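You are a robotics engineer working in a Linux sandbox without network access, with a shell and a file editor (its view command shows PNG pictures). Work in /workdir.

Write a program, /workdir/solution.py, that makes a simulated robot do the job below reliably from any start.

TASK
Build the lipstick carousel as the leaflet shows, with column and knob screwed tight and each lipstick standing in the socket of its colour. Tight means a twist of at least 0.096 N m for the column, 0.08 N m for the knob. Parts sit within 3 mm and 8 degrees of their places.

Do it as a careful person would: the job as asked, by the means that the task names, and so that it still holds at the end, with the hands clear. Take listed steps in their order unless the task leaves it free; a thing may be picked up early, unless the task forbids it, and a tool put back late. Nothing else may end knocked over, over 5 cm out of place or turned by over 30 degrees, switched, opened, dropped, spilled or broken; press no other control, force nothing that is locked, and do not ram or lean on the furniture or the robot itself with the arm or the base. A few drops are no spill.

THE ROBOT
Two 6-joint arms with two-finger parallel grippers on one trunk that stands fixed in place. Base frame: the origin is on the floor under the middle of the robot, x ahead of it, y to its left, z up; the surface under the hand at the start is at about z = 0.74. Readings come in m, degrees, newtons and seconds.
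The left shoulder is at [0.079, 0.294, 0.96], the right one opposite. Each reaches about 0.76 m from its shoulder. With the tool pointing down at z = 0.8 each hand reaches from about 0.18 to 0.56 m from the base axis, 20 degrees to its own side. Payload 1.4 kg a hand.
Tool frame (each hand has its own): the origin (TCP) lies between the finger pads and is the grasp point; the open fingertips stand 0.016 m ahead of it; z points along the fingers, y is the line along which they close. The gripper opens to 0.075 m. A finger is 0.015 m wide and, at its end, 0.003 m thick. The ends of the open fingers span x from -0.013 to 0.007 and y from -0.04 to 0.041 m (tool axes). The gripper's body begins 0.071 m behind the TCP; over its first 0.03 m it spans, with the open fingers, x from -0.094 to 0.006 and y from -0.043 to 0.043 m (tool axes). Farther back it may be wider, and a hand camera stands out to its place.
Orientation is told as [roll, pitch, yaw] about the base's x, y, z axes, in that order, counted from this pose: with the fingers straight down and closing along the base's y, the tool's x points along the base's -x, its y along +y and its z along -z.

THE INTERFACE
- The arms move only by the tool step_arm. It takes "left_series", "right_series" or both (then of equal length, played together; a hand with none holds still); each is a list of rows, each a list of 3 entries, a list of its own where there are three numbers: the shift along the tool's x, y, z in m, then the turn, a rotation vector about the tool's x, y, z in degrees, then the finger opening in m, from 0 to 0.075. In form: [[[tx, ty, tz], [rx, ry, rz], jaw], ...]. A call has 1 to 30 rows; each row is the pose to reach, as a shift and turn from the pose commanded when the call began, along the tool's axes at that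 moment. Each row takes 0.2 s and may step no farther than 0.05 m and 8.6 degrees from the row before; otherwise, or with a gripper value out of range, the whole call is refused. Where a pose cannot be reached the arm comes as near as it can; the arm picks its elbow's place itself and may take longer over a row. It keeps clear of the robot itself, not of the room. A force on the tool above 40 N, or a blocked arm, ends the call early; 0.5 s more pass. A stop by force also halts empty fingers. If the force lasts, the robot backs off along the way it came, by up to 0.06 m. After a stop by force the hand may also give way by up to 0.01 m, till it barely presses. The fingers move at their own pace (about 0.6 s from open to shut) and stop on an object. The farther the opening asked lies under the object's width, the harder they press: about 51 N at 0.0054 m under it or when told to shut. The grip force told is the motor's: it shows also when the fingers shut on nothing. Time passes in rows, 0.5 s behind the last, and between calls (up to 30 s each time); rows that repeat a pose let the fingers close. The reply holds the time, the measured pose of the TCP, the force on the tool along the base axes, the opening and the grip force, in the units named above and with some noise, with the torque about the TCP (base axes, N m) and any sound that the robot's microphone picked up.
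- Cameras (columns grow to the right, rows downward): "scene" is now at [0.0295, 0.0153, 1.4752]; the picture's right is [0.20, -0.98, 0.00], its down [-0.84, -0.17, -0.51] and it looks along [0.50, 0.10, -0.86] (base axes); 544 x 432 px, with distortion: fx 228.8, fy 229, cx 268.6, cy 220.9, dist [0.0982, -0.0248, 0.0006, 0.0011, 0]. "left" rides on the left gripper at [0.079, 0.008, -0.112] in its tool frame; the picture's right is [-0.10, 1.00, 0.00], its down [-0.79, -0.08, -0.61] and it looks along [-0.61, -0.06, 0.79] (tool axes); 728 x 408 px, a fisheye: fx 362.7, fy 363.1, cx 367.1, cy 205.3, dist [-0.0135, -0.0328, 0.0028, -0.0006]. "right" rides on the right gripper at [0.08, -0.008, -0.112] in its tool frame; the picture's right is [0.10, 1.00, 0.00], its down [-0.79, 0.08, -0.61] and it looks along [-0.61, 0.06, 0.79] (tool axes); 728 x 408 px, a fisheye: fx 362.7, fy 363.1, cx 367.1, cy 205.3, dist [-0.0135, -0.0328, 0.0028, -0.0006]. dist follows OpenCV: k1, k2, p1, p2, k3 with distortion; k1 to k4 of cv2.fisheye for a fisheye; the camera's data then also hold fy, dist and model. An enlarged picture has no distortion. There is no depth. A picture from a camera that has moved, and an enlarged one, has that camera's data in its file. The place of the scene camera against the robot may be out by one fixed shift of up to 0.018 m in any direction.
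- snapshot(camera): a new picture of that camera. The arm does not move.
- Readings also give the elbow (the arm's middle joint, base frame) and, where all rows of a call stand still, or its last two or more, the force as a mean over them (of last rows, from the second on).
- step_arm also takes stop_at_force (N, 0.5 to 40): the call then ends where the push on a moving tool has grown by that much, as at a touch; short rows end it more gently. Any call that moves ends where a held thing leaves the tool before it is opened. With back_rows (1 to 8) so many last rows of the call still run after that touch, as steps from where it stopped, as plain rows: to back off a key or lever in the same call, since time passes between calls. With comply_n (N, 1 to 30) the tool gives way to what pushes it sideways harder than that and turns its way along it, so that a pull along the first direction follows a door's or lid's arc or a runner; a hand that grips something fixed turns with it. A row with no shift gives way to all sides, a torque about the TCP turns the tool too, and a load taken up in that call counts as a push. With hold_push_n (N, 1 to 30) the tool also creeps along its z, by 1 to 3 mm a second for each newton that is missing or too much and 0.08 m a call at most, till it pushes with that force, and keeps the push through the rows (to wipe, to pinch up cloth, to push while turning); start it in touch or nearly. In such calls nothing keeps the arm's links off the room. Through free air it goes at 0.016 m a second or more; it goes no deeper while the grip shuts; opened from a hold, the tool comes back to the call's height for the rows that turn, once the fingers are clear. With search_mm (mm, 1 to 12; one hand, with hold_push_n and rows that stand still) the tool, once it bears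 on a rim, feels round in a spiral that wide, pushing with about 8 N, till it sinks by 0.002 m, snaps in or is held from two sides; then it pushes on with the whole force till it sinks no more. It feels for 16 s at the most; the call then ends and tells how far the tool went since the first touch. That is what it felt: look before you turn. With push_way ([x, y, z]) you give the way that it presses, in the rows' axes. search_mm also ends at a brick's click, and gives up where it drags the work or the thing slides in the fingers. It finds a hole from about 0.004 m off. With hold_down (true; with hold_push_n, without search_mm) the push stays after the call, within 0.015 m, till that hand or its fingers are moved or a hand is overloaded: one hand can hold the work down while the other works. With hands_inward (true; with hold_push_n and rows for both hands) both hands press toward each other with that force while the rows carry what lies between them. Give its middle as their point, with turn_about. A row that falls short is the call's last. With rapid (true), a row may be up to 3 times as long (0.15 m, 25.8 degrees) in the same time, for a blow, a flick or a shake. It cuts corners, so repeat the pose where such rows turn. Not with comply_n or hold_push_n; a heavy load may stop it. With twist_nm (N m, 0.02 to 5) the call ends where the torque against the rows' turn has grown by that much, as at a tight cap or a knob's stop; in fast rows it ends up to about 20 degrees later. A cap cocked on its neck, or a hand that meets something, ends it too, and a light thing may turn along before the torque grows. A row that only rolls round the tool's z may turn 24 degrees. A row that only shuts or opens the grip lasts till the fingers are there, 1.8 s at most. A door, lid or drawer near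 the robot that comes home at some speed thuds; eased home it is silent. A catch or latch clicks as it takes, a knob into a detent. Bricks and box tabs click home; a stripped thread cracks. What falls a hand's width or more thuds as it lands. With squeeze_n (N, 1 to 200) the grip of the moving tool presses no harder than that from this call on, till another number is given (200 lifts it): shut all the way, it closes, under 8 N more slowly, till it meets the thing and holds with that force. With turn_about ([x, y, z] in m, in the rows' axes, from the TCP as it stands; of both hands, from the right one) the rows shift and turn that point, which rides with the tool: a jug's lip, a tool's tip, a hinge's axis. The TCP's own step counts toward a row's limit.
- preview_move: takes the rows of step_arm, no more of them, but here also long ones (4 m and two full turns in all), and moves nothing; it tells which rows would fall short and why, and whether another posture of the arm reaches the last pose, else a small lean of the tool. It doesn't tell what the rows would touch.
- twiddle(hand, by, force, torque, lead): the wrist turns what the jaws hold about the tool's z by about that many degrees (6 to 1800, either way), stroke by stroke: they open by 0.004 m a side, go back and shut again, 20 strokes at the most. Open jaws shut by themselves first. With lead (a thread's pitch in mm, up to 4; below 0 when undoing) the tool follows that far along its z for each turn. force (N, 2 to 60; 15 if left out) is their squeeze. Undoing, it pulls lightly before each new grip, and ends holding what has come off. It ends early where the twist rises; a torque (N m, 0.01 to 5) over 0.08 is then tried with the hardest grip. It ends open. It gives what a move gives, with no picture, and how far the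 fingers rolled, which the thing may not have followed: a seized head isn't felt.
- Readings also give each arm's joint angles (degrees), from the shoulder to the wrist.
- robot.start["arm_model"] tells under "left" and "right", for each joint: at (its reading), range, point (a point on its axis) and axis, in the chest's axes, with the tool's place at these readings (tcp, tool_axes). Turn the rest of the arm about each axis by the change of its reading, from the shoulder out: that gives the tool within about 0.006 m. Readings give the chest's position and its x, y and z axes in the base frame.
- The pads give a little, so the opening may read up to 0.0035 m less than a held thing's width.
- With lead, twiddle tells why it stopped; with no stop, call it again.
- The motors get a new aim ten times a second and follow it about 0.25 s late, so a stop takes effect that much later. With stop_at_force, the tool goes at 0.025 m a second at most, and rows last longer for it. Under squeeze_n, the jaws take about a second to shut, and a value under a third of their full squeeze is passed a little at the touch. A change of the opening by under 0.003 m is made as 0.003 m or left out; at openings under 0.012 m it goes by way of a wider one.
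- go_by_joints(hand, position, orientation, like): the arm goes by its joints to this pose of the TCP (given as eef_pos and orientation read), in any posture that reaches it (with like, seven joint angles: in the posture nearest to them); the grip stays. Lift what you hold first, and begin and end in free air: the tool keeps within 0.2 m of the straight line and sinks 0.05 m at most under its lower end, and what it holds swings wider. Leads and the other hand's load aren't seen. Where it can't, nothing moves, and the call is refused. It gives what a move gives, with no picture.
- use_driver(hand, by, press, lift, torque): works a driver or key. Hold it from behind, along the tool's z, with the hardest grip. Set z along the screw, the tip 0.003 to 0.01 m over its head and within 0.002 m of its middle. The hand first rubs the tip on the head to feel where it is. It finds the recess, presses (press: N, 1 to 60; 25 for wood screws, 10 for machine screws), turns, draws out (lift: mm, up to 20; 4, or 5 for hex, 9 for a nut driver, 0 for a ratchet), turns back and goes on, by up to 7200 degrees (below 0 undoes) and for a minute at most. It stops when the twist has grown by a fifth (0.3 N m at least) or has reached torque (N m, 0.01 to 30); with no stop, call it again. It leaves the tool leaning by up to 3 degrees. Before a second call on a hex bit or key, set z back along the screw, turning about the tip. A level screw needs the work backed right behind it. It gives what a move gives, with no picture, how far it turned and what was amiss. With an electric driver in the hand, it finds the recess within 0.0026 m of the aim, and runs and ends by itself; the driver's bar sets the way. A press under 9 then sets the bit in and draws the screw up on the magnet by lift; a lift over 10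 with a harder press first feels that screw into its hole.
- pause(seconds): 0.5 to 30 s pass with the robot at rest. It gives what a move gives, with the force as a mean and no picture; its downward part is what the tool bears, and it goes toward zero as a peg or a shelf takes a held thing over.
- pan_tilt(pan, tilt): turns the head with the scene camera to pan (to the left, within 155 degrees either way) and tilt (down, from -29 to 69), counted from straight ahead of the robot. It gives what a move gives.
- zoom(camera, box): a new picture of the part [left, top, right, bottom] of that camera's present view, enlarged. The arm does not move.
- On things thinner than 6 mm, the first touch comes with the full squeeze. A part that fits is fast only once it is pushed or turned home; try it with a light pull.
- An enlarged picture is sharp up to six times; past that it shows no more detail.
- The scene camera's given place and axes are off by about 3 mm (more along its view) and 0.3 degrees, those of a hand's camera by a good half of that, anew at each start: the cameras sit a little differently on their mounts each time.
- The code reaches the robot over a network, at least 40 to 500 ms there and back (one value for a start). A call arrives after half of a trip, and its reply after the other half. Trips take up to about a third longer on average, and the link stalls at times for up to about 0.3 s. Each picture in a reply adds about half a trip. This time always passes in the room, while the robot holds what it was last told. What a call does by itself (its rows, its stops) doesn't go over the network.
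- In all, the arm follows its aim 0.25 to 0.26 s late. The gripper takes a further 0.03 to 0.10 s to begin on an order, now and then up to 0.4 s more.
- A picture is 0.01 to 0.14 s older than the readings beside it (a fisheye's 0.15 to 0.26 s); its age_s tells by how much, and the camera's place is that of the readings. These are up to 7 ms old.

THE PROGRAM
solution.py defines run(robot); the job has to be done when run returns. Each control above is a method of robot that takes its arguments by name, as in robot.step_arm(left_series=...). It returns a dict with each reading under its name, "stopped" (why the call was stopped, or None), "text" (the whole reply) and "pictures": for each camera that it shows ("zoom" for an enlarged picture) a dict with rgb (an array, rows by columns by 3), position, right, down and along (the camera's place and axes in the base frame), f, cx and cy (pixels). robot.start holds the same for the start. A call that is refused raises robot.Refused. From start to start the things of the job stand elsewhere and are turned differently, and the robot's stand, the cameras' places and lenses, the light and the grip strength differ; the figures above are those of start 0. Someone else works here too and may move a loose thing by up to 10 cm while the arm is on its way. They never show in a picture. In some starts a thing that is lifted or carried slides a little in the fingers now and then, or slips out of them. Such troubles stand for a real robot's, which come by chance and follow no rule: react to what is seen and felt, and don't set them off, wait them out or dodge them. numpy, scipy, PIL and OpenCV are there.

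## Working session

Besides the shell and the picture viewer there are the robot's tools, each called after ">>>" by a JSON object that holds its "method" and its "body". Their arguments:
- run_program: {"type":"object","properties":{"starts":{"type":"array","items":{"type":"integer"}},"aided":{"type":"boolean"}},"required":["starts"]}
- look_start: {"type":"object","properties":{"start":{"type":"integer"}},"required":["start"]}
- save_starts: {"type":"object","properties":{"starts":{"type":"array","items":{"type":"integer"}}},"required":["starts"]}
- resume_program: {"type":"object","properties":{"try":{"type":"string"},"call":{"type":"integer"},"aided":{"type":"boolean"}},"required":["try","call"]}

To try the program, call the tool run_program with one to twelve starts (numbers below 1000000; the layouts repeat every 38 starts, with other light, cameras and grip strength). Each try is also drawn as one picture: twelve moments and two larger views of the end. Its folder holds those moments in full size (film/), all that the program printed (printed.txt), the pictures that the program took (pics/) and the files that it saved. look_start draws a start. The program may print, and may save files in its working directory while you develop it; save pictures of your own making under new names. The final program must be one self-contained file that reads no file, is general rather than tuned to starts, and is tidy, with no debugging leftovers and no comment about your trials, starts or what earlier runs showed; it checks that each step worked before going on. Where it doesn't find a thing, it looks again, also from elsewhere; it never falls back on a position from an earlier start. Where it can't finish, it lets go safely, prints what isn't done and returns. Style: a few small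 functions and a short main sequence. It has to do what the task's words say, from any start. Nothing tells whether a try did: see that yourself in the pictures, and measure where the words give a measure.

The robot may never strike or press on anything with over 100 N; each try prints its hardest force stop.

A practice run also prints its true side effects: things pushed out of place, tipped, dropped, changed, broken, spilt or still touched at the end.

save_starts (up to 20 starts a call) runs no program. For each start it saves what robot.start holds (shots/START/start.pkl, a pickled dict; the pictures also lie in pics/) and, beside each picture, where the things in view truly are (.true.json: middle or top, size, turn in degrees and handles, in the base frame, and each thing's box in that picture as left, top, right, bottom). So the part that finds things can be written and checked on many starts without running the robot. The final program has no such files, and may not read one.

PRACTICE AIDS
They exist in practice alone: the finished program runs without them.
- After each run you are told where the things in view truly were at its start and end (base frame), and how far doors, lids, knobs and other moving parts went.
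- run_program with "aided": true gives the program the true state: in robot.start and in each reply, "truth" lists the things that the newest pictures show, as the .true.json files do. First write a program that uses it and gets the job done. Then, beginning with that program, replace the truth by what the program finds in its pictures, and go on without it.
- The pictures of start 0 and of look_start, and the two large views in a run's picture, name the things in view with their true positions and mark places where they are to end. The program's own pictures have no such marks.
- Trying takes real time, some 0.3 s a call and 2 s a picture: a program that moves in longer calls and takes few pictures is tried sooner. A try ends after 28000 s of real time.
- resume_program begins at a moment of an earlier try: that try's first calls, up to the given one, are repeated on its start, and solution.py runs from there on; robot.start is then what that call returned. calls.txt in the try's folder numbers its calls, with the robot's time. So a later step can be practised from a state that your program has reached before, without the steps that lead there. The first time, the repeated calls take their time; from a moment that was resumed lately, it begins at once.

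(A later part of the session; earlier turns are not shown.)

```bash
cd /workdir; cat src/30_vision.py src/35_finding.py
```

```text
# ---------------------------------------------------------------- pictures

WOOD = np.array([0.22, 0.40])
# Each colour is a patch in the plane of log(red / green) and log(green / blue): the two ends
# of its middle line and its half width.
COLOURS = {
    "wood": ((0.21, 0.38), (0.28, 0.50), 0.06),
    "board": ((-0.08, 0.06), (-0.04, 0.12), 0.05),
    "white": ((0.04, 0.07), (0.10, 0.19), 0.05),
    "gold": ((0.12, 0.40), (0.42, 1.05), 0.065),
    "rose": ((0.26, 0.04), (0.53, 0.07), 0.07),
    "red": ((0.95, 0.03), (1.60, 0.03), 0.2),
    "orange": ((0.64, 0.68), (0.79, 1.10), 0.14),
    "brown": ((0.40, 0.30), (0.56, 0.52), 0.08),
    "pink": ((0.35, -0.10), (0.63, -0.07), 0.07),
    "purple": ((0.55, -0.32), (0.82, -0.68), 0.14),
}


class View:
    """A picture with its lens and its place. The robot's own parts are masked out."""

    def __init__(self, picture, place, cast=(0, 0)):
        self.lens = {key: value for key, value in picture.items() if key != "rgb"}
        self.rgb, self.place, self.cast = picture["rgb"], place, np.asarray(cast, np.float32)
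        self.masked = np.zeros(self.rgb.shape[:2], np.uint8)
        self.fence = None
        self.maps = {}
        if picture.get("model") == "fisheye":
            cv2.circle(self.masked, (int(picture["cx"]), int(picture["cy"])), int(picture["f"] * 1.48),
                       2, int(picture["f"]))

    def project(self, points):
        x, y, z = np.moveaxis((points - self.place[:3, 3]) @ self.place[:3, :3], -1, 0)
        lens, k = self.lens, self.lens.get("dist")
        if lens.get("model") == "fisheye":
            r = np.hypot(x, y) + 1e-9
            t = np.minimum(np.arctan2(r, z), 1.3)
            scale = t * np.polyval([*k[::-1], 1], t * t) / r
            a, b = x * scale, y * scale
        else:
            a, b = x / np.maximum(z, 1e-3), y / np.maximum(z, 1e-3)
            if k is not None:
                r2 = np.minimum(a * a + b * b, 3.5)
                scale = np.polyval([k[4], k[1], k[0], 1], r2)
                a, b = (a * scale + 2 * k[2] * a * b + k[3] * (r2 + 2 * a * a),
                        b * scale + 2 * k[3] * a * b + k[2] * (r2 + 2 * b * b))
        return np.stack([lens["f"] * a + lens["cx"], lens.get("fy", lens["f"]) * b + lens["cy"]], -1)

    def pick(self, image, pixels, outside=0, how=cv2.INTER_LINEAR):
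        """The values of an image of this view's size at any array of pixel places."""
        flat = np.clip(pixels.reshape(-1, 2), -9, 9999).astype(np.float32)
        rows = np.pad(flat, ((0, 512 - len(flat) % 512), (0, 0))).reshape(-1, 512, 2)
        values = cv2.remap(image, rows, None, how, borderValue=outside)
        return values.reshape(-1, *image.shape[2:])[:len(flat)].reshape(pixels.shape[:-1] + image.shape[2:])

    def mask(self, outlines, margin):
        """Masks the convex hull of each set of points, widened by margin pixels."""
        covered = np.zeros_like(self.masked)
        for points in outlines:
            hull = cv2.convexHull(np.clip(self.project(points), -9999, 9999).round().astype(np.int32))
            cv2.fillConvexPoly(covered, hull, 1)
            cv2.polylines(covered, [hull], True, 1, 2 * margin + 1)
        self.masked = np.maximum(self.masked, covered)

    def shows(self, points, pixels=None):
        """Which points are in the picture and not behind the robot."""
        pixels = self.project(points) if pixels is None else pixels
        state = self.pick(self.masked, pixels, 2, cv2.INTER_NEAREST)
        if self.fence is None:
            return state == 0
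        return state <= (points @ self.fence[:3] > self.fence[3])

    def pixel_size(self, point):
        return norm(point - self.place[:3, 3]) / self.lens["f"]

    def tint(self, rgb):
        log = np.log(np.maximum(rgb, 0) + 4, dtype=np.float32)
        return log[..., :2] - log[..., 1:] - self.cast

    def likeness(self, colour):
        """For each pixel, how well it has this colour, from 0 to 1."""
        if "tint" not in self.maps:
            self.maps["tint"] = self.tint(cv2.GaussianBlur(self.rgb.astype(np.float32), (0, 0), 1.0))
        if colour not in self.maps:
            if colour == "dark":
                grey = self.rgb.mean(2, dtype=np.float32)
                self.maps[colour] = 1 - grey / (cv2.GaussianBlur(grey, (0, 0), self.lens["f"] / 45) + 1)
            elif colour == "vivid":
                self.maps[colour] = np.clip(2.5 * self.maps["tint"][..., 0] - 0.3, 0, 1)
            else:
                self.maps[colour] = likeness(self.maps["tint"], colour)
        return self.maps[colour]


def likeness(tint, colour):
    start, end, width = (np.array(value, np.float32) for value in COLOURS[colour])
    share = np.clip((tint - start) @ (end - start) / ((end - start) ** 2).sum(), 0, 1)
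    off = ((tint - start - share[..., None] * (end - start)) ** 2).sum(-1) / width ** 2
    return 1 / (1 + off ** 2)


def colour_cast(picture):
    """How far a camera's colours are off, judged by the wooden table."""
    tint = View(picture, None).tint(cv2.blur(picture["rgb"], (5, 5)).astype(np.float32))
    tint = tint[picture["rgb"].mean(2) > 60] - WOOD
    cast = np.zeros(2)
    for reach in (0.14, 0.08, 0.05):
        near = norm(tint - cast, axis=1) < reach
        cast = np.median(tint[near], 0) if near.sum() > 500 else cast
    return cast


def find_edges(view, points, along, out, colours, reach):
    """Seeks each edge across its line, within reach pixels.

    Returns the unit normals, the pixels found and which of them are plain enough to use.
    """
    pixels = view.project(points)
    tangent = unit(view.project(points + along * 1e-4) - pixels)
    normal = tangent[:, ::-1] * [1, -1]
    normal *= np.sign(((view.project(points + out * 1e-4) - pixels) * normal).sum(1))[:, None]
    stride = max(0.5, reach / 10)
    steps = np.arange(-reach - 5 * stride, reach + 5.01 * stride, stride)
    places = pixels[:, None] + steps[:, None] * normal[:, None]
    places = places + np.multiply.outer([-1, 0, 1], tangent)[:, :, None]
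    rgb = view.pick(view.rgb, places, how=cv2.INTER_CUBIC).mean(0, dtype=np.float32)
    rgb = ndimage.gaussian_filter1d(rgb, 1.0, axis=1)
    level = rgb.mean((1, 2))[:, None, None] + 15
    fall = (rgb[:, 3:-5] - rgb[:, 5:-3]) / level
    tint = view.tint(rgb)
    strength, trust = norm(fall, axis=2) / 1.7, np.ones(fall.shape[:2])
    for colour in set(colours):
        rows = colours == colour
        if colour in ("bright", "dark"):
            strength[rows] = fall[rows].mean(2) * (1 if colour == "bright" else -1)
        elif colour == "vivid":
            strength[rows] = (np.ptp(rgb[rows, 3:-5], axis=2) - np.ptp(rgb[rows, 5:-3], axis=2)) / level[rows, 0]
        elif colour == "board":
            strength[rows] = fall[rows] @ [-2.5, 1.5, 1.0]
        elif colour != "any":
            match = likeness(tint[rows], colour)
            trust[rows] = 0.1 + 0.9 * match[:, :-8] * (1 - 0.7 * match[:, 8:])
    steps, rows = steps[4:-4], np.arange(len(points))
    peak = (strength[:, 1:-1] >= strength[:, :-2]) & (strength[:, 1:-1] >= strength[:, 2:])
    score = (np.sqrt(np.maximum(strength, 0)) * trust * np.exp(-0.5 * (steps / reach) ** 2))[:, 1:-1] * peak
    best = score.argmax(1) + 1
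    before, top, after = (strength[rows, best + k] for k in (-1, 0, 1))
    offset = steps[best] + stride * np.clip((before - after) / np.minimum(2 * (before + after - 2 * top), -1e-9), -1, 1)
    found = pixels + offset[:, None] * normal
    plain = (score.max(1) > 0.04) & (top > 0.025) & view.shows(points, found)
    return normal, found, plain


class Fit:
    """The pose that lays a shape's edges on those in the views, near a guess with a covariance.

    share is the part of the edges in sight that the pictures bear out, count their number, and
    info what they tell about a twist of the pose.
    """

    def __init__(self, shape, guess, doubt, views, hiders=(), reach=6 * MM, start=None, slop=0.12 * MM):
        self.shape, self.pose, self.slop, sighted = shape, guess if start is None else start, slop, None
        for step in (1, 0.6, 0.35, 0.2, 0.1, 0):
            if sighted is None or norm(gap(sighted, self.pose) * np.repeat([0.04, 1], 3)) > 2 * MM:
                sighted = self.pose
                edges = [self.edges_in(view, hiders) for view in views]
            matches = [self.match(view, *edge, reach * step) for view, edge in zip(views, edges)]
            for _ in range(3):
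                self.info, pull, self.count = map(sum, zip(*(self.weigh(*match) for match in matches)))
                self.doubt = inv(self.info + inv(doubt))
                self.pose = nudge(self.pose, self.doubt @ (pull - np.linalg.solve(doubt, gap(guess, self.pose))))
        self.total = sum(len(edge[0]) for edge in edges)
        self.share, self.merit = self.count / max(self.total, 15 + 6 * len(views)), self.count - 0.35 * self.total

    def edges_in(self, view, hiders):
        T, eye = self.pose, view.place[:3, 3]
        size = norm(T[:3, 3] - eye) / view.lens["f"]
        points, along, out, colours = self.shape.edges(carry(inv(T), eye), np.clip(5 * size, 1.2 * MM, 4 * MM))
        keep = view.shows(carry(T, points))
        keep[keep] = in_sight(eye, carry(T, (points + 0.5 * MM * out)[keep]), [(self.shape, T), *hiders])
        return points[keep], along[keep], out[keep], colours[keep]

    def match(self, view, points, along, out, colours, reach):
        if not len(points):
            return view, points, np.zeros((0, 2)), np.zeros((0, 2)), 1.0, 1.0
        there, turn = carry(self.pose, points), self.pose[:3, :3].T
        size = np.median(norm(there - view.place[:3, 3], axis=1)) / view.lens["f"]
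        noise = np.hypot(0.3, self.slop / size)
        reach = np.clip(reach / size, 5 * noise, 40)
        normal, found, plain = find_edges(view, there, along @ turn, out @ turn, colours, reach)
        return view, points[plain], normal[plain], found[plain], noise, max(1.3 * noise, reach / 5)

    def weigh(self, view, points, normal, found, noise, slack):
        there = carry(self.pose, points)
        pixels = view.project(there)
        miss = ((found - pixels) * normal).sum(1)
        slope = np.stack([((view.project(there + 1e-5 * e) - pixels) * normal).sum(1) / 1e-5 for e in (X, Y, Z)], 1)
        jacobian = np.hstack([np.cross(there - self.pose[:3, 3], slope), slope])
        weight = 1 / (1 + (miss / slack) ** 2) / slack ** 2 / (2 + len(points) / 60)
        return (jacobian.T * weight) @ jacobian, (jacobian.T * weight) @ miss, (np.abs(miss) < 2.2 * noise).sum()


def climb(score, guess, doubt, rounds=8, count=300):
    """The pose near a guess that scores best, by drawing from a narrowing cloud of poses."""
    middle, cloud = np.zeros(6), doubt
    for _ in range(rounds):
        twists = RANDOM.multivariate_normal(middle, cloud, count, method="cholesky")
        far = (twists @ inv(doubt) * twists).sum(1)
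        best = twists[np.argsort(0.002 * far - score(nudge(guess, twists)))[:count // 10]]
        cloud = 0.3 * cloud + 0.7 * (best - middle).T @ (best - middle) / len(best)
        middle = best.mean(0)
    return nudge(guess, middle)


def peaks(places, scores, count, apart):
    """The indices of the best scores whose places lie apart."""
    scores, found = scores.astype(float), []
    while len(found) < count and np.isfinite(scores).any():
        found.append(scores.argmax())
        scores[norm(places - places[found[-1]], axis=1) < apart] = -np.inf
    return found


def agreement(view, patches, poses):
    """How well, at each pose, the view has the colour of each patch (points, colour, weight)."""
    total = 0
    for points, colour, weight in patches:
        there = carry(poses, points)
        pixels = view.project(there)
        match = view.pick(view.likeness(colour), pixels)
        total = total + weight * ((match - 0.4) * view.shows(there, pixels)).sum(-1)
    return total


def contrast(view, points, out, poses):
    """How much, at each pose, the view changes across a shape's edges."""
    if not len(points):
        return np.zeros(len(poses))
    some, image = RANDOM.permutation(len(points))[:90], np.log(cv2.blur(view.rgb, (3, 3)) + np.float32(8))
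    inner, outer = (view.project(carry(poses, (points + side * out)[some]).astype(np.float32)) for side in (-1.3 * MM, 1.3 * MM))
    change = np.abs(view.pick(image, inner) - view.pick(image, outer)).max(-1)
    return (np.minimum(change, 0.2) * view.shows(carry(poses, points[some]), outer)).mean(-1)


def board_patches():
    """Points on and round the board with the colours that they should have."""
    flat = np.vstack([grid([-135, -112, -104, -96, -88, -65, 0, 65, 88, 96, 104, 112, 135], range(-375, 376, 25), [0]),
                      grid(range(-90, 91, 20), [-425, -402, -394, -386, -378, 378, 386, 394, 402, 425], [0])]) * MM
    on = beyond_board(*flat.T[:2]) < 0
    top = np.vstack([flat[on], 68 * MM * circle(30), 76 * MM * circle(30)])
    top = top[BOARD.distance(top + 6 * MM * Z) > 5 * MM]
    foot = np.vstack([radius * MM * circle(30) for radius in (30, 46, 55)]) + 14 * MM * Z
    holders = np.vstack([13 * MM * circle(10) + np.r_[at, 8] * MM for at in HOLDERS])
    return [(top, "board", 1 / 300), (flat[~on] + TABLE * Z / 2, "wood", 1 / 300),
            (foot, "white", 1 / 150), (holders, "white", 1 / 200)]


BOARD_PATCHES = board_patches()


def locate_camera(view, doubt, hiders=()):
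    """Corrects a view's place by the board that it shows. doubt is about the camera's own place.

    Returns what the picture told about that place, or None if it did not show the board well.
    """
    to_board = repivot(-view.place[:3, 3])
    doubt = to_board @ doubt @ to_board.T
    looseness = np.sqrt(np.trace(doubt[3:, 3:]))
    starts, least = [HERE], 30
    if looseness > 6 * MM:
        starts += [climb(lambda poses: agreement(view, BOARD_PATCHES, poses), HERE, doubt, 10) for _ in range(3)]
        least = 120
    fits = [Fit(BOARD, HERE, doubt, [view], hiders, np.clip(2 * looseness, 3 * MM, 6 * MM), start) for start in starts]
    best = max(fits, key=lambda fit: fit.count)
    if best.share < 0.45 or best.count < least:
        return None
    view.place = inv(best.pose) @ view.place
    return to_board.T @ best.info @ to_board


def find_board(view):
    """The board's pose in the robot's frame from a view of the scene camera, or None."""
    def score(poses):
        return agreement(view, BOARD_PATCHES, poses)

    x, y, yaw = grid(np.arange(0.28, 0.7, 0.025), np.arange(-0.35, 0.36, 0.035), np.arange(-70, 71, 7) * DEG).T
    guesses = shift(x, y, 0.752) @ spin(Z, yaw)
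    scores, fits = np.concatenate([score(some) for some in np.array_split(guesses, 20)]), []
    for guess in guesses[peaks(guesses[:, :3, 3], scores, 4, 0.06)]:
        guess = climb(score, guess, spread([0.3 * DEG, 0.3 * DEG, 4 * DEG], [20 * MM, 25 * MM, 10 * MM]))
        fits.append(Fit(BOARD, guess, spread([0.3 * DEG, 0.3 * DEG, 1 * DEG], 10 * MM), [view], reach=10 * MM))
    best = max(fits, key=lambda fit: fit.count * fit.share)
    foot_seen = view.shows(carry(best.pose, 60 * MM * circle(20))).mean() > 0.5
    return best.pose if best.share > 0.4 and best.count > 100 and foot_seen else None
# ---------------------------------------------------------------- finding the parts

FLIP = spin(X, np.pi)
STANDING = HERE[None]
ROUND = 10


def lying(radius, count=24):
    return shift(z=radius * MM) @ spin(Z, np.arange(count) * 2 * np.pi / count) @ spin(Y, np.pi / 2)


class Kind:
    """A kind of part: its shape and colour, and its postures, the ways it may lie on a flat top.

    A turn by period degrees leaves it the same. twins are turns about its middle that leave its
    outline much the same, and marks are the coloured patches that tell them apart. leans are the
    ways it may tip within the play of a slot.
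    """

    def __init__(self, name, shape, colour, postures, period=ROUND, twins=STANDING, marks=(), leans=STANDING):
        self.name, self.shape, self.colour, self.skin, self.period = name, shape, colour, shape.skin(), period
        self.middle, self.size = shift(z=shape.high[2] / 2), norm(shape.high - shape.low) / 2
        self.postures = [pose(at=carry(lies, self.middle[:3, 3]) * [-1, -1, 0]) @ lies for lies in postures]
        self.twins, self.marks, self.leans = self.middle @ twins @ inv(self.middle), marks, leans
        points = RANDOM.uniform(shape.low - 12 * MM, shape.high + 12 * MM, (20000, 3))
        depth = shape.distance(points)
        self.inside = points[depth < 0][:80]
        self.outside = points[(depth > 7 * MM) & (norm(points[:, :2], axis=1) > shape.high[0])][:60]

    def alike(self, T):
        """The poses that cannot be told from this one."""
        if self.period == ROUND:
            T = frame(T[:3, 2], T[:3, 3], Z)
        return T @ turns(360, self.period)

    def doubt(self, T, move, flat=False):
        """The covariance of a pose whose outside may be off by so much."""
        scale = np.array([0.03, 0.03, 1]) if flat else 1
        to_origin = repivot(T[:3, 3] - (T @ self.middle)[:3, 3])
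        return to_origin @ spread(scale * move / self.size, move * np.where(flat, [1, 1, 0.08], 1)) @ to_origin.T


class Part:
    """A part that is "lost", "missing" after a search, "loose", "held" or "built" in.

    It is flat if it lies on a level top.
    """

    def __init__(self, kind, state="lost", pose=None):
        self.kind, self.state, self.pose, self.flat = kind, state, pose, False

    @property
    def middle(self):
        return (self.pose @ self.kind.middle)[:3, 3]


class Hull:
    """For each cell of a space over the table, how well the views agree that it has a colour."""

    STEP = 4 * MM

    def __init__(self, views, low, high, things):
        axes = [np.arange(a, b, self.STEP, np.float32) for a, b in zip(low, high)]
        self.low, self.size, self.cells = np.array(low), [len(axis) for axis in axes], grid(*axes)
        self.views, self.count, self.free = [], np.full(len(self.cells), 0.5, np.float32), True
        for view in views:
            near = np.flatnonzero(norm(self.cells - view.place[:3, 3].astype(np.float32), axis=1) < 0.42)
            pixels = view.project(self.cells[near]).astype(np.float32)
            shown = view.shows(self.cells[near], pixels)
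            self.views.append((view, near[shown], pixels[shown]))
            self.count[near[shown]] += 1
        self.seen = self.count.reshape(self.size) > 1
        self.clear(things)

    def clear(self, things):
        """Leaves out the cells that known things fill."""
        self.free &= clearance(self.cells, things, 3 * MM).reshape(self.size) > 2 * MM

    def glow(self, colour):
        glow = np.full(len(self.cells), 0.2, np.float32)
        for view, cells, pixels in self.views:
            glow[cells] += view.pick(view.likeness(colour), pixels)
        return (glow / self.count).reshape(self.size)

    def guesses(self, kind):
        """For each likely place of a kind of part, the poses that best fill the cells of its
        colour there, each with whether it lies flat. Places on the table come first."""
        glow = self.glow(kind.colour)
        unexplained = glow * self.free

        def score(poses):
            inside, outside = (ndimage.map_coordinates(
                cells, np.moveaxis((carry(poses, points) - self.low) / self.STEP, -1, 0), order=1).mean(-1)
                for cells, points in ((unexplained, kind.inside), (glow, kind.outside)))
            return inside - 0.8 * outside

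        strength = ndimage.uniform_filter((unexplained * self.seen)[:, :, :12].max(2), 5)[::2, ::2]
        best = np.argsort(-strength, None)[:min(8000 // sum(map(len, kind.postures)), 9 + (strength > 0.2).sum())]
        x, y = np.array(np.unravel_index(best, strength.shape)) * 2 * self.STEP + self.low[:2, None]
        beyond = beyond_board(x, y)
        spots = np.vstack([shift(x, y, 0)[beyond < 5 * MM], shift(x, y, TABLE)[beyond > 0]])[:, None]
        tries = [spots @ lies for lies in kind.postures]
        scores = [score(some) for some in tries]
        for spot in peaks(spots[:, 0, :3, 3], np.hstack(scores).max(1), 5, 25 * MM):
            near = norm((spots - spots[spot])[:, 0, :3, 3], axis=1) < 20 * MM
            seeds = [some[near].reshape(-1, 4, 4)[marks[near].argmax()] for some, marks in zip(tries, scores)]
            seeds = np.array([climb(score, seed, kind.doubt(seed, 4 * MM, True), 5, 150) for seed in seeds])
            best = seeds[score(seeds).argmax()]
            yield [(seed, True) for seed in seeds] + [(climb(score, best, kind.doubt(best, 7 * MM), count=200), False)]
        strength = ndimage.uniform_filter(unexplained * self.seen, 4).ravel()
        for cell in self.cells[peaks(self.cells, strength, 4, 25 * MM)]:
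            seeds = pose(Rotation.random(600, RANDOM).as_rotvec(), RANDOM.normal(cell, kind.size / 4, (600, 3))) @ inv(kind.middle)
            yield [(climb(score, seed, kind.doubt(seed, 5 * MM), count=200), False) for seed in seeds[np.argsort(-score(seeds))[:3]]]


def best_views(views, kind, T, count=5):
    """The nearest of the views that show most of a part."""
    middle = (T @ kind.middle)[:3, 3]
    shown = [view for view in views if view.shows(carry(T, kind.inside)).mean() > 0.5]
    return sorted(shown, key=lambda view: view.pixel_size(middle))[:count]


def colour_share(kind, T, views, hiders):
    """How well the views have a part's colour where it would be in sight; 1 if hardly any would be."""
    points, matches = carry(T, kind.inside), []
    for view in views:
        shown = points[view.shows(points)]
        shown = shown[in_sight(view.place[:3, 3], shown, hiders)]
        matches += list(view.pick(view.likeness(kind.colour), view.project(shown)))
    return np.mean(matches) if len(matches) > 40 else 1


def fit_part(kind, guesses, views, hiders):
    """The best fit to several views from rough guesses at one place."""
    views, fits = best_views(views, kind, guesses[0][0]), []
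    for guess, flat in guesses if views else ():
        for reach in (5 * MM, 3 * MM) if kind.marks else (5 * MM,):
            twins = guess @ kind.twins
            guess = twins[np.argmax(sum(agreement(view, kind.marks, twins) for view in views))]
            fit = Fit(kind.shape, guess, kind.doubt(guess, 4 * MM, flat), views, hiders, reach, slop=0.35 * MM)
            guess = fit.pose
        ways = unit(np.array([view.place[:3, 3] for view in views]) - fit.pose[:3, 3])
        afloat, colour = abs(room_for(kind.skin, fit.pose, hiders)), colour_share(kind, fit.pose, views, hiders)
        fit.merit += fit.total * (0.06 * flat - max(afloat - 1.5 * MM, 0) / (12 * MM) - max(0.45 - colour, 0))
        well_seen = cdist(ways, ways).max() > 0.4 and (len(views) > 3 or flat and fit.share > 0.7)
        fit.flat, fit.sure = flat, well_seen and fit.share > 0.55 and afloat < 2.5 * MM and colour > 0.38
        fits.append(fit)
    return max(fits, key=lambda fit: fit.merit, default=None)


def find_part(kind, hull, views, hiders):
    """The best fit of a kind of part anywhere in a hull, or None."""
    fits = []
    for guesses in hull.guesses(kind):
        fits += filter(None, [fit_part(kind, guesses, views, hiders)])
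        if fits and fits[-1].sure and fits[-1].share > 0.75:
            break
    return max(fits, key=lambda fit: fit.merit, default=None)


def track(kind, guess, near, far, views, hiders, slop=0.25 * MM):
    """The fit within a near doubt of a guess or, if that is poor, a clearly better one from farther off."""
    fit = Fit(kind.shape, guess, near, views, hiders, 4 * MM, slop=slop)
    for doubt, count in ((far, 1500), (30 * far, 9000)):
        if fit.share > (0.65 if doubt is far else 0.35) or fit.total < 15:
            break
        poses = nudge(guess, RANDOM.multivariate_normal(np.zeros(6), doubt, count, method="cholesky"))
        scores = sum(contrast(view, *fit.edges_in(view, hiders)[::2], poses) for view in views)
        starts = poses[peaks(carry(poses, kind.middle[:3, 3]), scores, 12, 2.5 * MM)]
        if kind.period != ROUND and kind.marks:
            starts = [twins[np.argmax(sum(agreement(view, kind.marks, twins) for view in views))]
                      for twins in starts[:, None] @ kind.twins]
        others = [Fit(kind.shape, start, near, views, hiders, 5 * MM, slop=slop) for start in starts]
        others = [other for other in others if other.share > max(fit.share + 0.15, 0.5)
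                  and (clearance(carry(other.pose, kind.inside), hiders) < 0).mean() < 0.3]
        fit = max([fit, *others], key=lambda fit: fit.merit)
    return fit


def find_leaflet(views):
    """The leaflet's pose, or None."""
    white = np.vstack([grid([6, 14], range(-200, 201, 20), [0]), grid(range(20, 290, 20), [-204, 204], [0])]) * MM
    wood = np.vstack([grid([-8, -20], range(-200, 201, 20), [0]), grid(range(0, 130, 10), [-218, 218], [0])]) * MM

    def score(poses):
        return sum(agreement(view, [(white, "white", 0.01), (wood, "wood", 0.01)], poses) for view in views)

    x, y, yaw = grid(np.arange(0.11, 0.3, 0.014), np.arange(-0.2, 0.21, 0.04), np.arange(-24, 25, 6) * DEG).T
    guesses = shift(x, y) @ spin(Z, yaw) @ SLOPE
    doubt = spread([0.1 * DEG, 0.3 * DEG, 3 * DEG], [8 * MM, 20 * MM, 0.5 * MM])
    guess = climb(score, guesses[score(guesses).argmax()], doubt, count=150)
    fit = Fit(LEAFLET, guess, doubt, views, reach=10 * MM)
    return fit.pose if fit.share > 0.4 else None


def turns(stop, step):
    return spin(Z, np.arange(0, stop, step) * DEG)


SLOTS = np.vstack([radius * MM * circle(4) for radius in range(24, 68, 4)]) + 13 * MM * Z
COLLARS = (np.pad(SOCKETS, ((0, 0), (0, 1)))[:, None] + 12.2 * circle(16) + 21.5 * Z) * MM
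FOOT = Kind("foot", make_foot(), "white", [STANDING])
RING = Kind("bearing ring", make_ring(), "white", [STANDING])
LOWER_TIER = Kind("lower tier", make_lower_tier(), "white", [STANDING], 90, turns(90, 1) @ spin(Z, -45 * DEG), [(SLOTS, "dark", 1)])
UPPER_TIER = Kind("upper tier", make_upper_tier(), "white", [STANDING], 72, turns(72, 1) @ spin(Z, -36 * DEG),
                  [(np.vstack(COLLARS), "vivid", 1)])
DIVIDER = Kind("divider", make_divider(), "rose", [turns(180, 15), lying(1.5, 12) @ spin(Z, np.pi / 2)], 180,
               leans=shift(z=5 * MM) @ spin(X, np.array([0, -5.7, 5.7]) * DEG) @ shift(z=-5 * MM))
COLUMN = Kind("column", make_column(), "gold", [STANDING, lying(12.5)])
KNOB = Kind("knob", make_knob(), "gold", [STANDING, shift(z=28 * MM) @ FLIP[None], lying(14, 12)])
LIPSTICKS = [Kind(colour + " lipstick", make_lipstick(colour), colour, [STANDING, lying(10)[:12]], ROUND, np.array([HERE, FLIP]),
                  [(10 * MM * circle(16) + 23 * MM * Z, colour, -1)]) for colour in ("red", "orange", "pink", "purple", "brown")]
```

```bash
cd /workdir; cat src/40_gripper.py src/45_kinematics.py src/50_arm.py
```

```text
# ---------------------------------------------------------------- the gripper's shape

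OPEN = 75 * MM
TIP = 16 * MM
# A finger in slices, in millimetres: the tool's z, its x from and to, and its thickness.
FINGER = np.array([(16, -6, 6, 2.7), (-12, -31, 6, 7.5), (-43, -58, 6, 20.5), (-60, -94, 6, 26), (-80, -94, 6, 29)])


def gripper_outlines(opening):
    """Sets of points in the tool's frame whose convex hulls cover the gripper."""
    outlines = [grid([-94, -40, 8], np.linspace(-45, 45, 7), [-64, -95]) * MM]
    for side in (-1, 1):
        rings = [grid([low, high], [0, thick], [z]) * MM for z, low, high, thick in FINGER]
        rings = [(ring + opening / 2 * Y) * [1, side, 1] for ring in rings]
        outlines += [np.vstack([a, (a + b) / 2, b]) for a, b in zip(rings, rings[1:])]
    return outlines


def gripper_balls(opening):
    """Balls that fill the gripper and its camera, in the tool's frame."""
    balls = []
    for z in (14.5, 9, 3, -4, -12, -21, -31, -42, -54, -66):
        low, high, thick = (np.interp(-z, -FINGER[:, 0], column) for column in FINGER.T[1:])
        for x in np.linspace(low + thick / 2, high - thick / 2, int(2 + (high - low - thick) / (4 + thick / 2))):
            balls += [(x, side * (opening / MM + thick) / 2, z, thick / 2) for side in (-1, 1)]
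    wide = max(43, opening / MM / 2 + 30) - 14
    balls += [(x, y, -81, 15) for x, y in grid(np.linspace(-81, -6, 5), np.linspace(-wide, wide, 5))]
    balls += [(x, side * (opening / MM / 2 + 14), z, 8) for x, z in ((-72, -57), (-86, -63)) for side in (-1, 1)]
    balls += [(-44, 0, z, 33) for z in (-110, -135, -165)]
    balls += [(x, 0, -126, 18) for x in (0, 22, 44, 66)] + [(87, 0, -123, 25)]
    return np.array(balls) * MM


def gripper_corners(opening):
    """The few of those balls that stand out farthest."""
    balls = gripper_balls(opening)
    return balls[np.unique((balls[:, :3] @ unit(grid([-1, -0.3, 0.3, 1], [-0.3, 0.3], [0.3, 1])).T + balls[:, 3:]).argmax(0))]


def hand_view(picture, tool, mount, opening, cast):
    """The view of a hand's camera, with the gripper masked out."""
    view = View(picture, tool @ mount, cast)
    view.mask([carry(tool, points) for points in gripper_outlines(opening)], int(2 + picture["f"] / 150))
    view.fence = np.r_[tool[:3, 0], tool[:3, 0] @ tool[:3, 3] + 7 * MM]
    return view


def true_mount(pictures, mount):
    """The camera's place on the gripper, corrected by the outline of the wide open fingers."""
    outline = Shape()
    for side in (-1, 1):
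        for start, end, out in (((6, 40.4, 13), (6, 44.4, -9), Y), ((6, 46.7, -16), (6, 58.8, -45), Y),
                                ((-9, 37.2, 12), (-50, 39.65, -34), -Y), ((4, 37.7, 16), (-4, 37.6, 16), -Y)):
            outline.line(np.multiply(start, (1, side, 1)), np.multiply(end, (1, side, 1)), side * out, "dark")
    views = [View(picture, mount) for picture in pictures]
    fit = Fit(outline, np.eye(4), spread(0.17 * DEG, 2 * MM), views, reach=4 * MM)
    return inv(fit.pose) @ mount if fit.share > 0.5 else mount
# ---------------------------------------------------------------- the arm's geometry

DOWN = spin(Y, np.pi)
SHOULDERS = {"left": shift(0.06, 0.3, 0.96), "right": shift(0.06, -0.3, 0.96)}
AXES = [Z, Y, Y, Y, X, Z]
LINKS = np.array([(0, 0, 0), (20, 0, 0), (0, 0, 264), (245, 0, 60), (0, 0, -74), (0, 0, 0)]) * MM
WRIST = np.array([-44, 0, -166.3]) * MM
LIMITS = np.array([(-120, 120), (-85, 112), (-66, 81), (-170, -9), (-72, 72), (-110, 110)]) * DEG
# Balls that fill the arm: the link, the place in it and the radius.
ARM_BALLS = np.array([(1, 0, 0, z, 42) for z in (110, 160, 210)] + [(2, 0, 0, 0, 52), (2, 20, 0, 55, 48)]
                     + [(2, x, 0, 60, 36) for x in (70, 115, 160, 205)]
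                     + [(3, 0, 0, 0, 42), (3, 35, 0, -35, 36), (3, 45, 0, -74, 38)])


def link_frames(q):
    """The frames of the six links and of the tool, told from the shoulder."""
    frames = [np.eye(4)]
    for joint, (axis, link) in enumerate(zip(AXES, LINKS)):
        frames.append(frames[-1] @ pose(np.multiply.outer(q[..., joint], axis), link))
    return frames[1:] + [frames[-1] @ DOWN @ pose(at=-WRIST)]


def joints_for(T):
    """The joint angles for tool poses told from the shoulder."""
    x, y, z = np.moveaxis(carry(T, WRIST), -1, 0)
    pan = np.arctan2(y, x)
    R = spin(Z, -pan) @ T @ DOWN
    pitch = np.arctan2(R[..., 0, 2], R[..., 2, 2])
    lean = -np.arcsin(np.clip(R[..., 1, 2], -1, 1))
    roll = np.arctan2(R[..., 1, 0], R[..., 1, 1])
    out = np.hypot(x, y) - LINKS[1, 0] - LINKS[4, 2] * np.sin(pitch)
    up = z - LINKS[4, 2] * np.cos(pitch)
    upper, fore = norm(LINKS[2]), norm(LINKS[3])
    bend = np.arccos(np.clip((out ** 2 + up ** 2 - upper ** 2 - fore ** 2) / (2 * upper * fore), -1, 1))
    shoulder = np.arctan2(out, up) - np.arctan2(fore * np.sin(bend), upper + fore * np.cos(bend))
    elbow = bend - np.arctan2(LINKS[3, 0], LINKS[3, 2])
    return np.stack([pan, shoulder, elbow, pitch - shoulder - elbow, lean, roll], -1)


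def joint_room(q):
    """How far the joint that is nearest to its limit is from it; below 0 beyond it."""
    return np.minimum(q - LIMITS[:, 0], LIMITS[:, 1] - q).min(-1)


def arm_centres(q):
    """Where the middles of the arm's balls are, told from the shoulder."""
    frames = link_frames(q)
    return np.stack([carry(frames[ball[0]], ball[1:4] * MM) for ball in ARM_BALLS], -2)


class Calibration:
    """A Kalman filter that learns where a tool truly is for given readings of the motors.

    Its state: six joint offsets, the sag of three joints, the first joint's play, and twists of
    the shoulder, of the tool and of a small rest that changes as the arm moves on.
    """

    DOUBT = np.r_[np.r_[[1.0] * 3, [2.5] * 3, [0.6] * 3, 0.03, [0.4] * 3] * DEG, [12 * MM] * 3,
                  [0.08 * DEG] * 3, 1 * MM, 1 * MM, 3 * MM, [0.09 * DEG] * 3, [0.55 * MM] * 3]
    PLAY = 0.1 * DEG

    def __init__(self, shoulder):
        self.shoulder, self.state, self.doubt = shoulder, np.zeros(28), np.diag(self.DOUBT ** 2)
        self.play = 0.0

    def tool(self, q, state=None):
        state = self.state if state is None else state
        offsets, sag, play, base, tool, rest = np.split(state, [6, 9, 10, 16, 22], -1)
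        out = np.stack([norm(T[..., :2, 3], axis=-1) for T in link_frames(q)], -1)
        q = q + offsets
        q[..., 1:4] += sag * (out[..., 6:] - out[..., 1:4]) / 0.3
        q[..., 0] -= (self.PLAY + play[..., 0]) * self.play
        T = nudge(self.shoulder, base) @ link_frames(q)[-1] @ pose(tool[..., :3], tool[..., 3:])
        return nudge(T, rest)

    def reading_for(self, T, rounds=6):
        """The poses, told from the shoulder, that the motors read when the tool is truly at T."""
        reading = inv(self.shoulder) @ T
        for _ in range(rounds):
            q = joints_for(reading)
            reading = link_frames(q)[-1] @ inv(self.tool(q)) @ T
        return reading

    def slope(self, q):
        return gap(self.tool(q), self.tool(q, self.state + 1e-5 * np.eye(28))).T / 1e-5

    def tool_doubt(self, q):
        slope = self.slope(q)
        return slope @ self.doubt @ slope.T

    def moved(self, way):
        """Takes note that the joints went through these angles."""
        steps = np.diff(way, axis=0)
        for turn in steps[:, 0]:
            self.play = np.clip(self.play + turn / self.PLAY, -1, 1)
        kept = np.r_[np.ones(22), np.full(6, np.exp(-0.05 - norm(steps, axis=1).sum() / 0.8))]
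        self.doubt = np.outer(kept, kept) * self.doubt + np.diag((1 - kept ** 2) * self.DOUBT ** 2)
        self.state = kept * self.state

    def learn(self, q, seen, info):
        """Takes in a pose of the tool that a picture gave, with what it tells about each twist."""
        before = self.state
        for _ in range(3):
            slope = self.slope(q)
            gain = self.doubt @ slope.T @ np.linalg.solve(info @ slope @ self.doubt @ slope.T + np.eye(6), info)
            self.state = before + gain @ (gap(self.tool(q), seen) + slope @ (self.state - before))
        self.doubt = self.doubt - gain @ slope @ self.doubt
        self.doubt = (self.doubt + self.doubt.T) / 2
# ---------------------------------------------------------------- moving an arm

HOME = np.array([0, -25, 22, -17, 0, 0]) * DEG
STRIDES = np.array([0.4, 0.4, 0.35, 0.25, 0.2, 0.12])
MOST_LAG = np.r_[[3 * DEG] * 3, [14 * MM] * 3]


def camera_place(picture):
    place = pose(at=picture["position"])
    place[:3, :3] = Rotation.from_matrix(np.column_stack([picture[key] for key in ("right", "down", "along")])).as_matrix()
    return place


class Arm:
    """One arm with its gripper and camera. Poses given to it are true ones, in the board's frame."""

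    def __init__(self, robot, side):
        self.robot, self.side, self.read = robot, side, None
        self.calibration, self.shoulder = Calibration(SHOULDERS[side]), SHOULDERS[side]
        self.take_in(robot.start)
        self.aim, self.lag, self.opening = self.read, np.zeros(6), OPEN
        self.part, self.grip, self.span = None, None, OPEN
        picture = robot.start["pictures"][side]
        self.mount = true_mount([picture], inv(SHOULDERS[side] @ self.read) @ camera_place(picture))
        self.cast = colour_cast(picture)

    def take_in(self, reply, way=()):
        """Keeps the readings of a reply. way holds the poses that the motors were led through."""
        read = pose(at=reply[self.side + "_eef_pos"])
        read[:3, :3] = Rotation.from_euler("xyz", reply[self.side + "_orientation"], degrees=True).as_matrix()
        read = inv(SHOULDERS[self.side]) @ read @ DOWN
        q = joints_for(read)
        if self.read is not None:
            passed = [p for p in map(joints_for, way) if abs(p[0] - q[0]) > 0.3 * DEG]
            self.calibration.moved([self.q, *passed, q])
        self.read, self.q, self.reply = read, q, reply
        self.width, self.force = reply[self.side + "_gripper_width"], np.array(reply[self.side + "_force"])

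    @property
    def tool(self):
        return self.calibration.tool(self.q)

    @property
    def held(self):
        """The pose of the part in the fingers."""
        return self.tool @ inv(self.grip)

    def joints(self, tools):
        return joints_for(inv(self.shoulder) @ tools)

    def drive(self, tools, rest=1, touch=False, **options):
        """Leads the tool through poses, one in each row. Returns whether a twist stopped it.

        It aims off by as much as the motors lagged behind after the last move without touch.
        """
        readings, aims = self.calibration.reading_for(np.asarray(tools)), [self.aim]
        for aim in nudge(readings, self.lag):
            aims += list(between(aims[-1], aim, 45 * MM, 8 * DEG))
        aims = np.array(aims[1:] + [aims[-1]] * rest)
        for batch in np.array_split(aims, -(-len(aims) // 30)):
            rows = [[twist[3:].tolist(), (twist[:3] / DEG).tolist(), float(self.opening)]
                    for twist in gap(HERE, inv(self.aim) @ batch)]
            reply = self.robot.step_arm(**{self.side + "_series": rows}, **options)
            self.take_in(reply, () if reply["stopped"] else nudge(batch, -self.lag))
            self.aim = self.read if reply["stopped"] else batch[-1]
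            if reply["stopped"]:
                if "twist_nm" in options:
                    return True
                raise Trouble(f"the {self.side} arm was {reply['stopped']}")
        if not touch:
            self.lag = np.clip(gap(self.read, self.aim), -MOST_LAG, MOST_LAG)
        return False

    def move(self, tool, step=15 * MM, touch=False):
        """Moves the tool along a straight line."""
        self.drive(between(self.tool, tool, step), touch=touch)

    def miss(self, tool):
        """How far the tool is from a pose, turns counted at a finger's length."""
        off = gap(self.tool, tool)
        return max(norm(off[3:]), 0.06 * norm(off[:3]))

    def settle(self, tool, within=1 * MM, step=8 * MM):
        """Moves the tool through free air, again if need be, till it is at this pose."""
        for _ in range(4):
            self.move(tool, step)
            if self.miss(tool) < within:
                return

    def jaws(self, opening, rest=2, **options):
        self.opening = float(np.clip(opening, 0, OPEN))
        rows = [[[0, 0, 0], [0, 0, 0], self.opening]] * (1 + rest)
        self.take_in(self.robot.step_arm(**{self.side + "_series": rows}, **options))

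    def holds(self):
        """Whether the shut fingers have something of the expected span between them."""
        return -min(3.5 * MM, 0.7 * self.span) < self.width - self.span < 3 * MM

    def balls(self):
        """The gripper as it is now with what it holds, in the tool's frame."""
        balls = gripper_balls(max(self.width, self.opening))
        if self.part:
            skin = self.part.kind.skin.copy()
            skin[:, :3] = carry(inv(self.grip), skin[:, :3])
            balls = np.vstack([balls, skin])
        return balls

    def body(self):
        """The whole arm as it stands, as a thing."""
        hand, tool = self.balls(), self.tool
        centres = np.vstack([carry(self.shoulder, arm_centres(self.joints(tool))), carry(tool, hand[:, :3])])
        return Shape().of_balls(np.column_stack([centres, np.r_[ARM_BALLS[:, 4] * MM, hand[:, 3]]])), HERE

    def room(self, tools, things, balls, most=30 * MM):
        """How far arm and balls stay clear of things with the tool at each pose."""
        centres, radii = carry(self.shoulder, arm_centres(self.joints(tools))), ARM_BALLS[:, 4] * MM
        links = (clearance(centres, things, most + radii) - radii).min(-1)
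        camera = carry(tools, self.mount[:3, 3] - 10 * MM * Z)[..., None, :]
        itself = (norm(centres[..., :7, :] - camera, axis=-1) - radii[:7]).min(-1) - 28 * MM
        return np.minimum(np.minimum(links, itself), room_for(balls, tools, things, most))

    def reach(self, tools):
        """How far the joints, true and as read, are from their limits with the tool at each pose."""
        room = joint_room(self.joints(tools))
        near = room > 0
        if near.any():
            readings = self.calibration.reading_for(tools[near], 2)
            room[near] = np.minimum(room[near], joint_room(joints_for(readings)) + 4 * DEG)
        return room

    def route(self, tool, things, shunned, margin):
        """Joint angles between which the arm can go straight to a pose, or None.

        It keeps a margin to things, and out of the shunned ones but for a steep way in or out.
        """
        tools, balls = np.array([self.tool, tool]), self.balls()
        ends, outward = self.joints(tools), np.array([[0.03], [0.07], [0.12]])
        exits = self.joints(np.concatenate([*(shift(z=outward) @ tools), *(tools @ shift(z=-outward))]))

        def room(q):
            return np.array([self.room(self.shoulder @ link_frames(q)[-1], some, balls) for some in (things, shunned)])

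        def free(q):
            away = np.maximum(cdist(q * STRIDES, ends * STRIDES) - 0.02, 0)
            need = room_at_ends[:, None] - 1.5 * MM + np.multiply.outer([4 * margin, 0.3], away)
            return (room(q) >= np.minimum(need.min(2), [[margin], [0]])).all(0)

        room_at_ends = room(ends)
        for scatter in (0.04, 0.08, 0.15, 0.25):
            mixed = ends[0] + np.outer(RANDOM.uniform(0, 1, 70), ends[1] - ends[0])
            mixed[:20] = np.repeat(ends, 10, 0)
            lifted = nudge(link_frames(mixed)[-1], RANDOM.normal(0, scatter / 2, (70, 6)) * [4, 4, 4, 0.6, 0.6, 1])
            nodes = np.clip(np.vstack([exits, joints_for(shift(z=scatter) @ lifted)]), LIMITS[:, 0], LIMITS[:, 1])
            nodes = np.vstack([ends, nodes[free(nodes)]])
            cost, known = cdist(nodes * STRIDES, nodes * STRIDES) + 0.02, set()
            for _ in range(60):
                length, before = dijkstra(cost, indices=1, return_predecessors=True)
                if not np.isfinite(length[0]):
                    break
                path = [0]
                while path[-1] != 1:
                    path.append(before[path[-1]])
                for a, b in set(zip(path, path[1:])) - known:
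                    if not free(np.linspace(nodes[a], nodes[b], int(2 + cost[a, b] / 0.01))).all():
                        cost[a, b] = cost[b, a] = np.inf
                        break
                    known.add((a, b))
                else:
                    return nodes[path]
        return None

    def follow(self, route):
        """Goes from one set of joint angles to the next, slowing down at each."""
        way = []
        for a, b in zip(route, route[1:]):
            count = int(2 + max(norm((b - a) * STRIDES) / 0.03, np.abs(b - a).max() / (5.5 * DEG)))
            share = np.arange(1, count + 1) / count
            way += list(a + np.outer(share - np.sin(2 * np.pi * share) / 12, b - a))
        self.drive(self.shoulder @ link_frames(np.array(way))[-1], rest=2)

    def picture(self):
        """A view from the hand's camera once the arm has come to rest, placed as the motors tell."""
        for _ in range(8):
            before = self.tool
            self.take_in(self.robot.pause(seconds=0.5))
            if self.miss(before) < 0.5 * MM:
                break
        picture = self.robot.snapshot(camera=self.side)["pictures"][self.side]
        return hand_view(picture, self.tool, self.mount, self.width, self.cast)

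    def locate(self, view, hiders):
        """Learns from the board in a view of its own camera where the tool truly is."""
        to_camera = repivot((view.place - self.tool)[:3, 3])
        info = locate_camera(view, 1.5 * to_camera @ self.calibration.tool_doubt(self.q) @ to_camera.T, hiders)
        if info is not None:
            self.calibration.learn(self.q, view.place @ inv(self.mount), 4 * to_camera.T @ info @ to_camera)
        view.place = self.tool @ self.mount
        return info is not None
```

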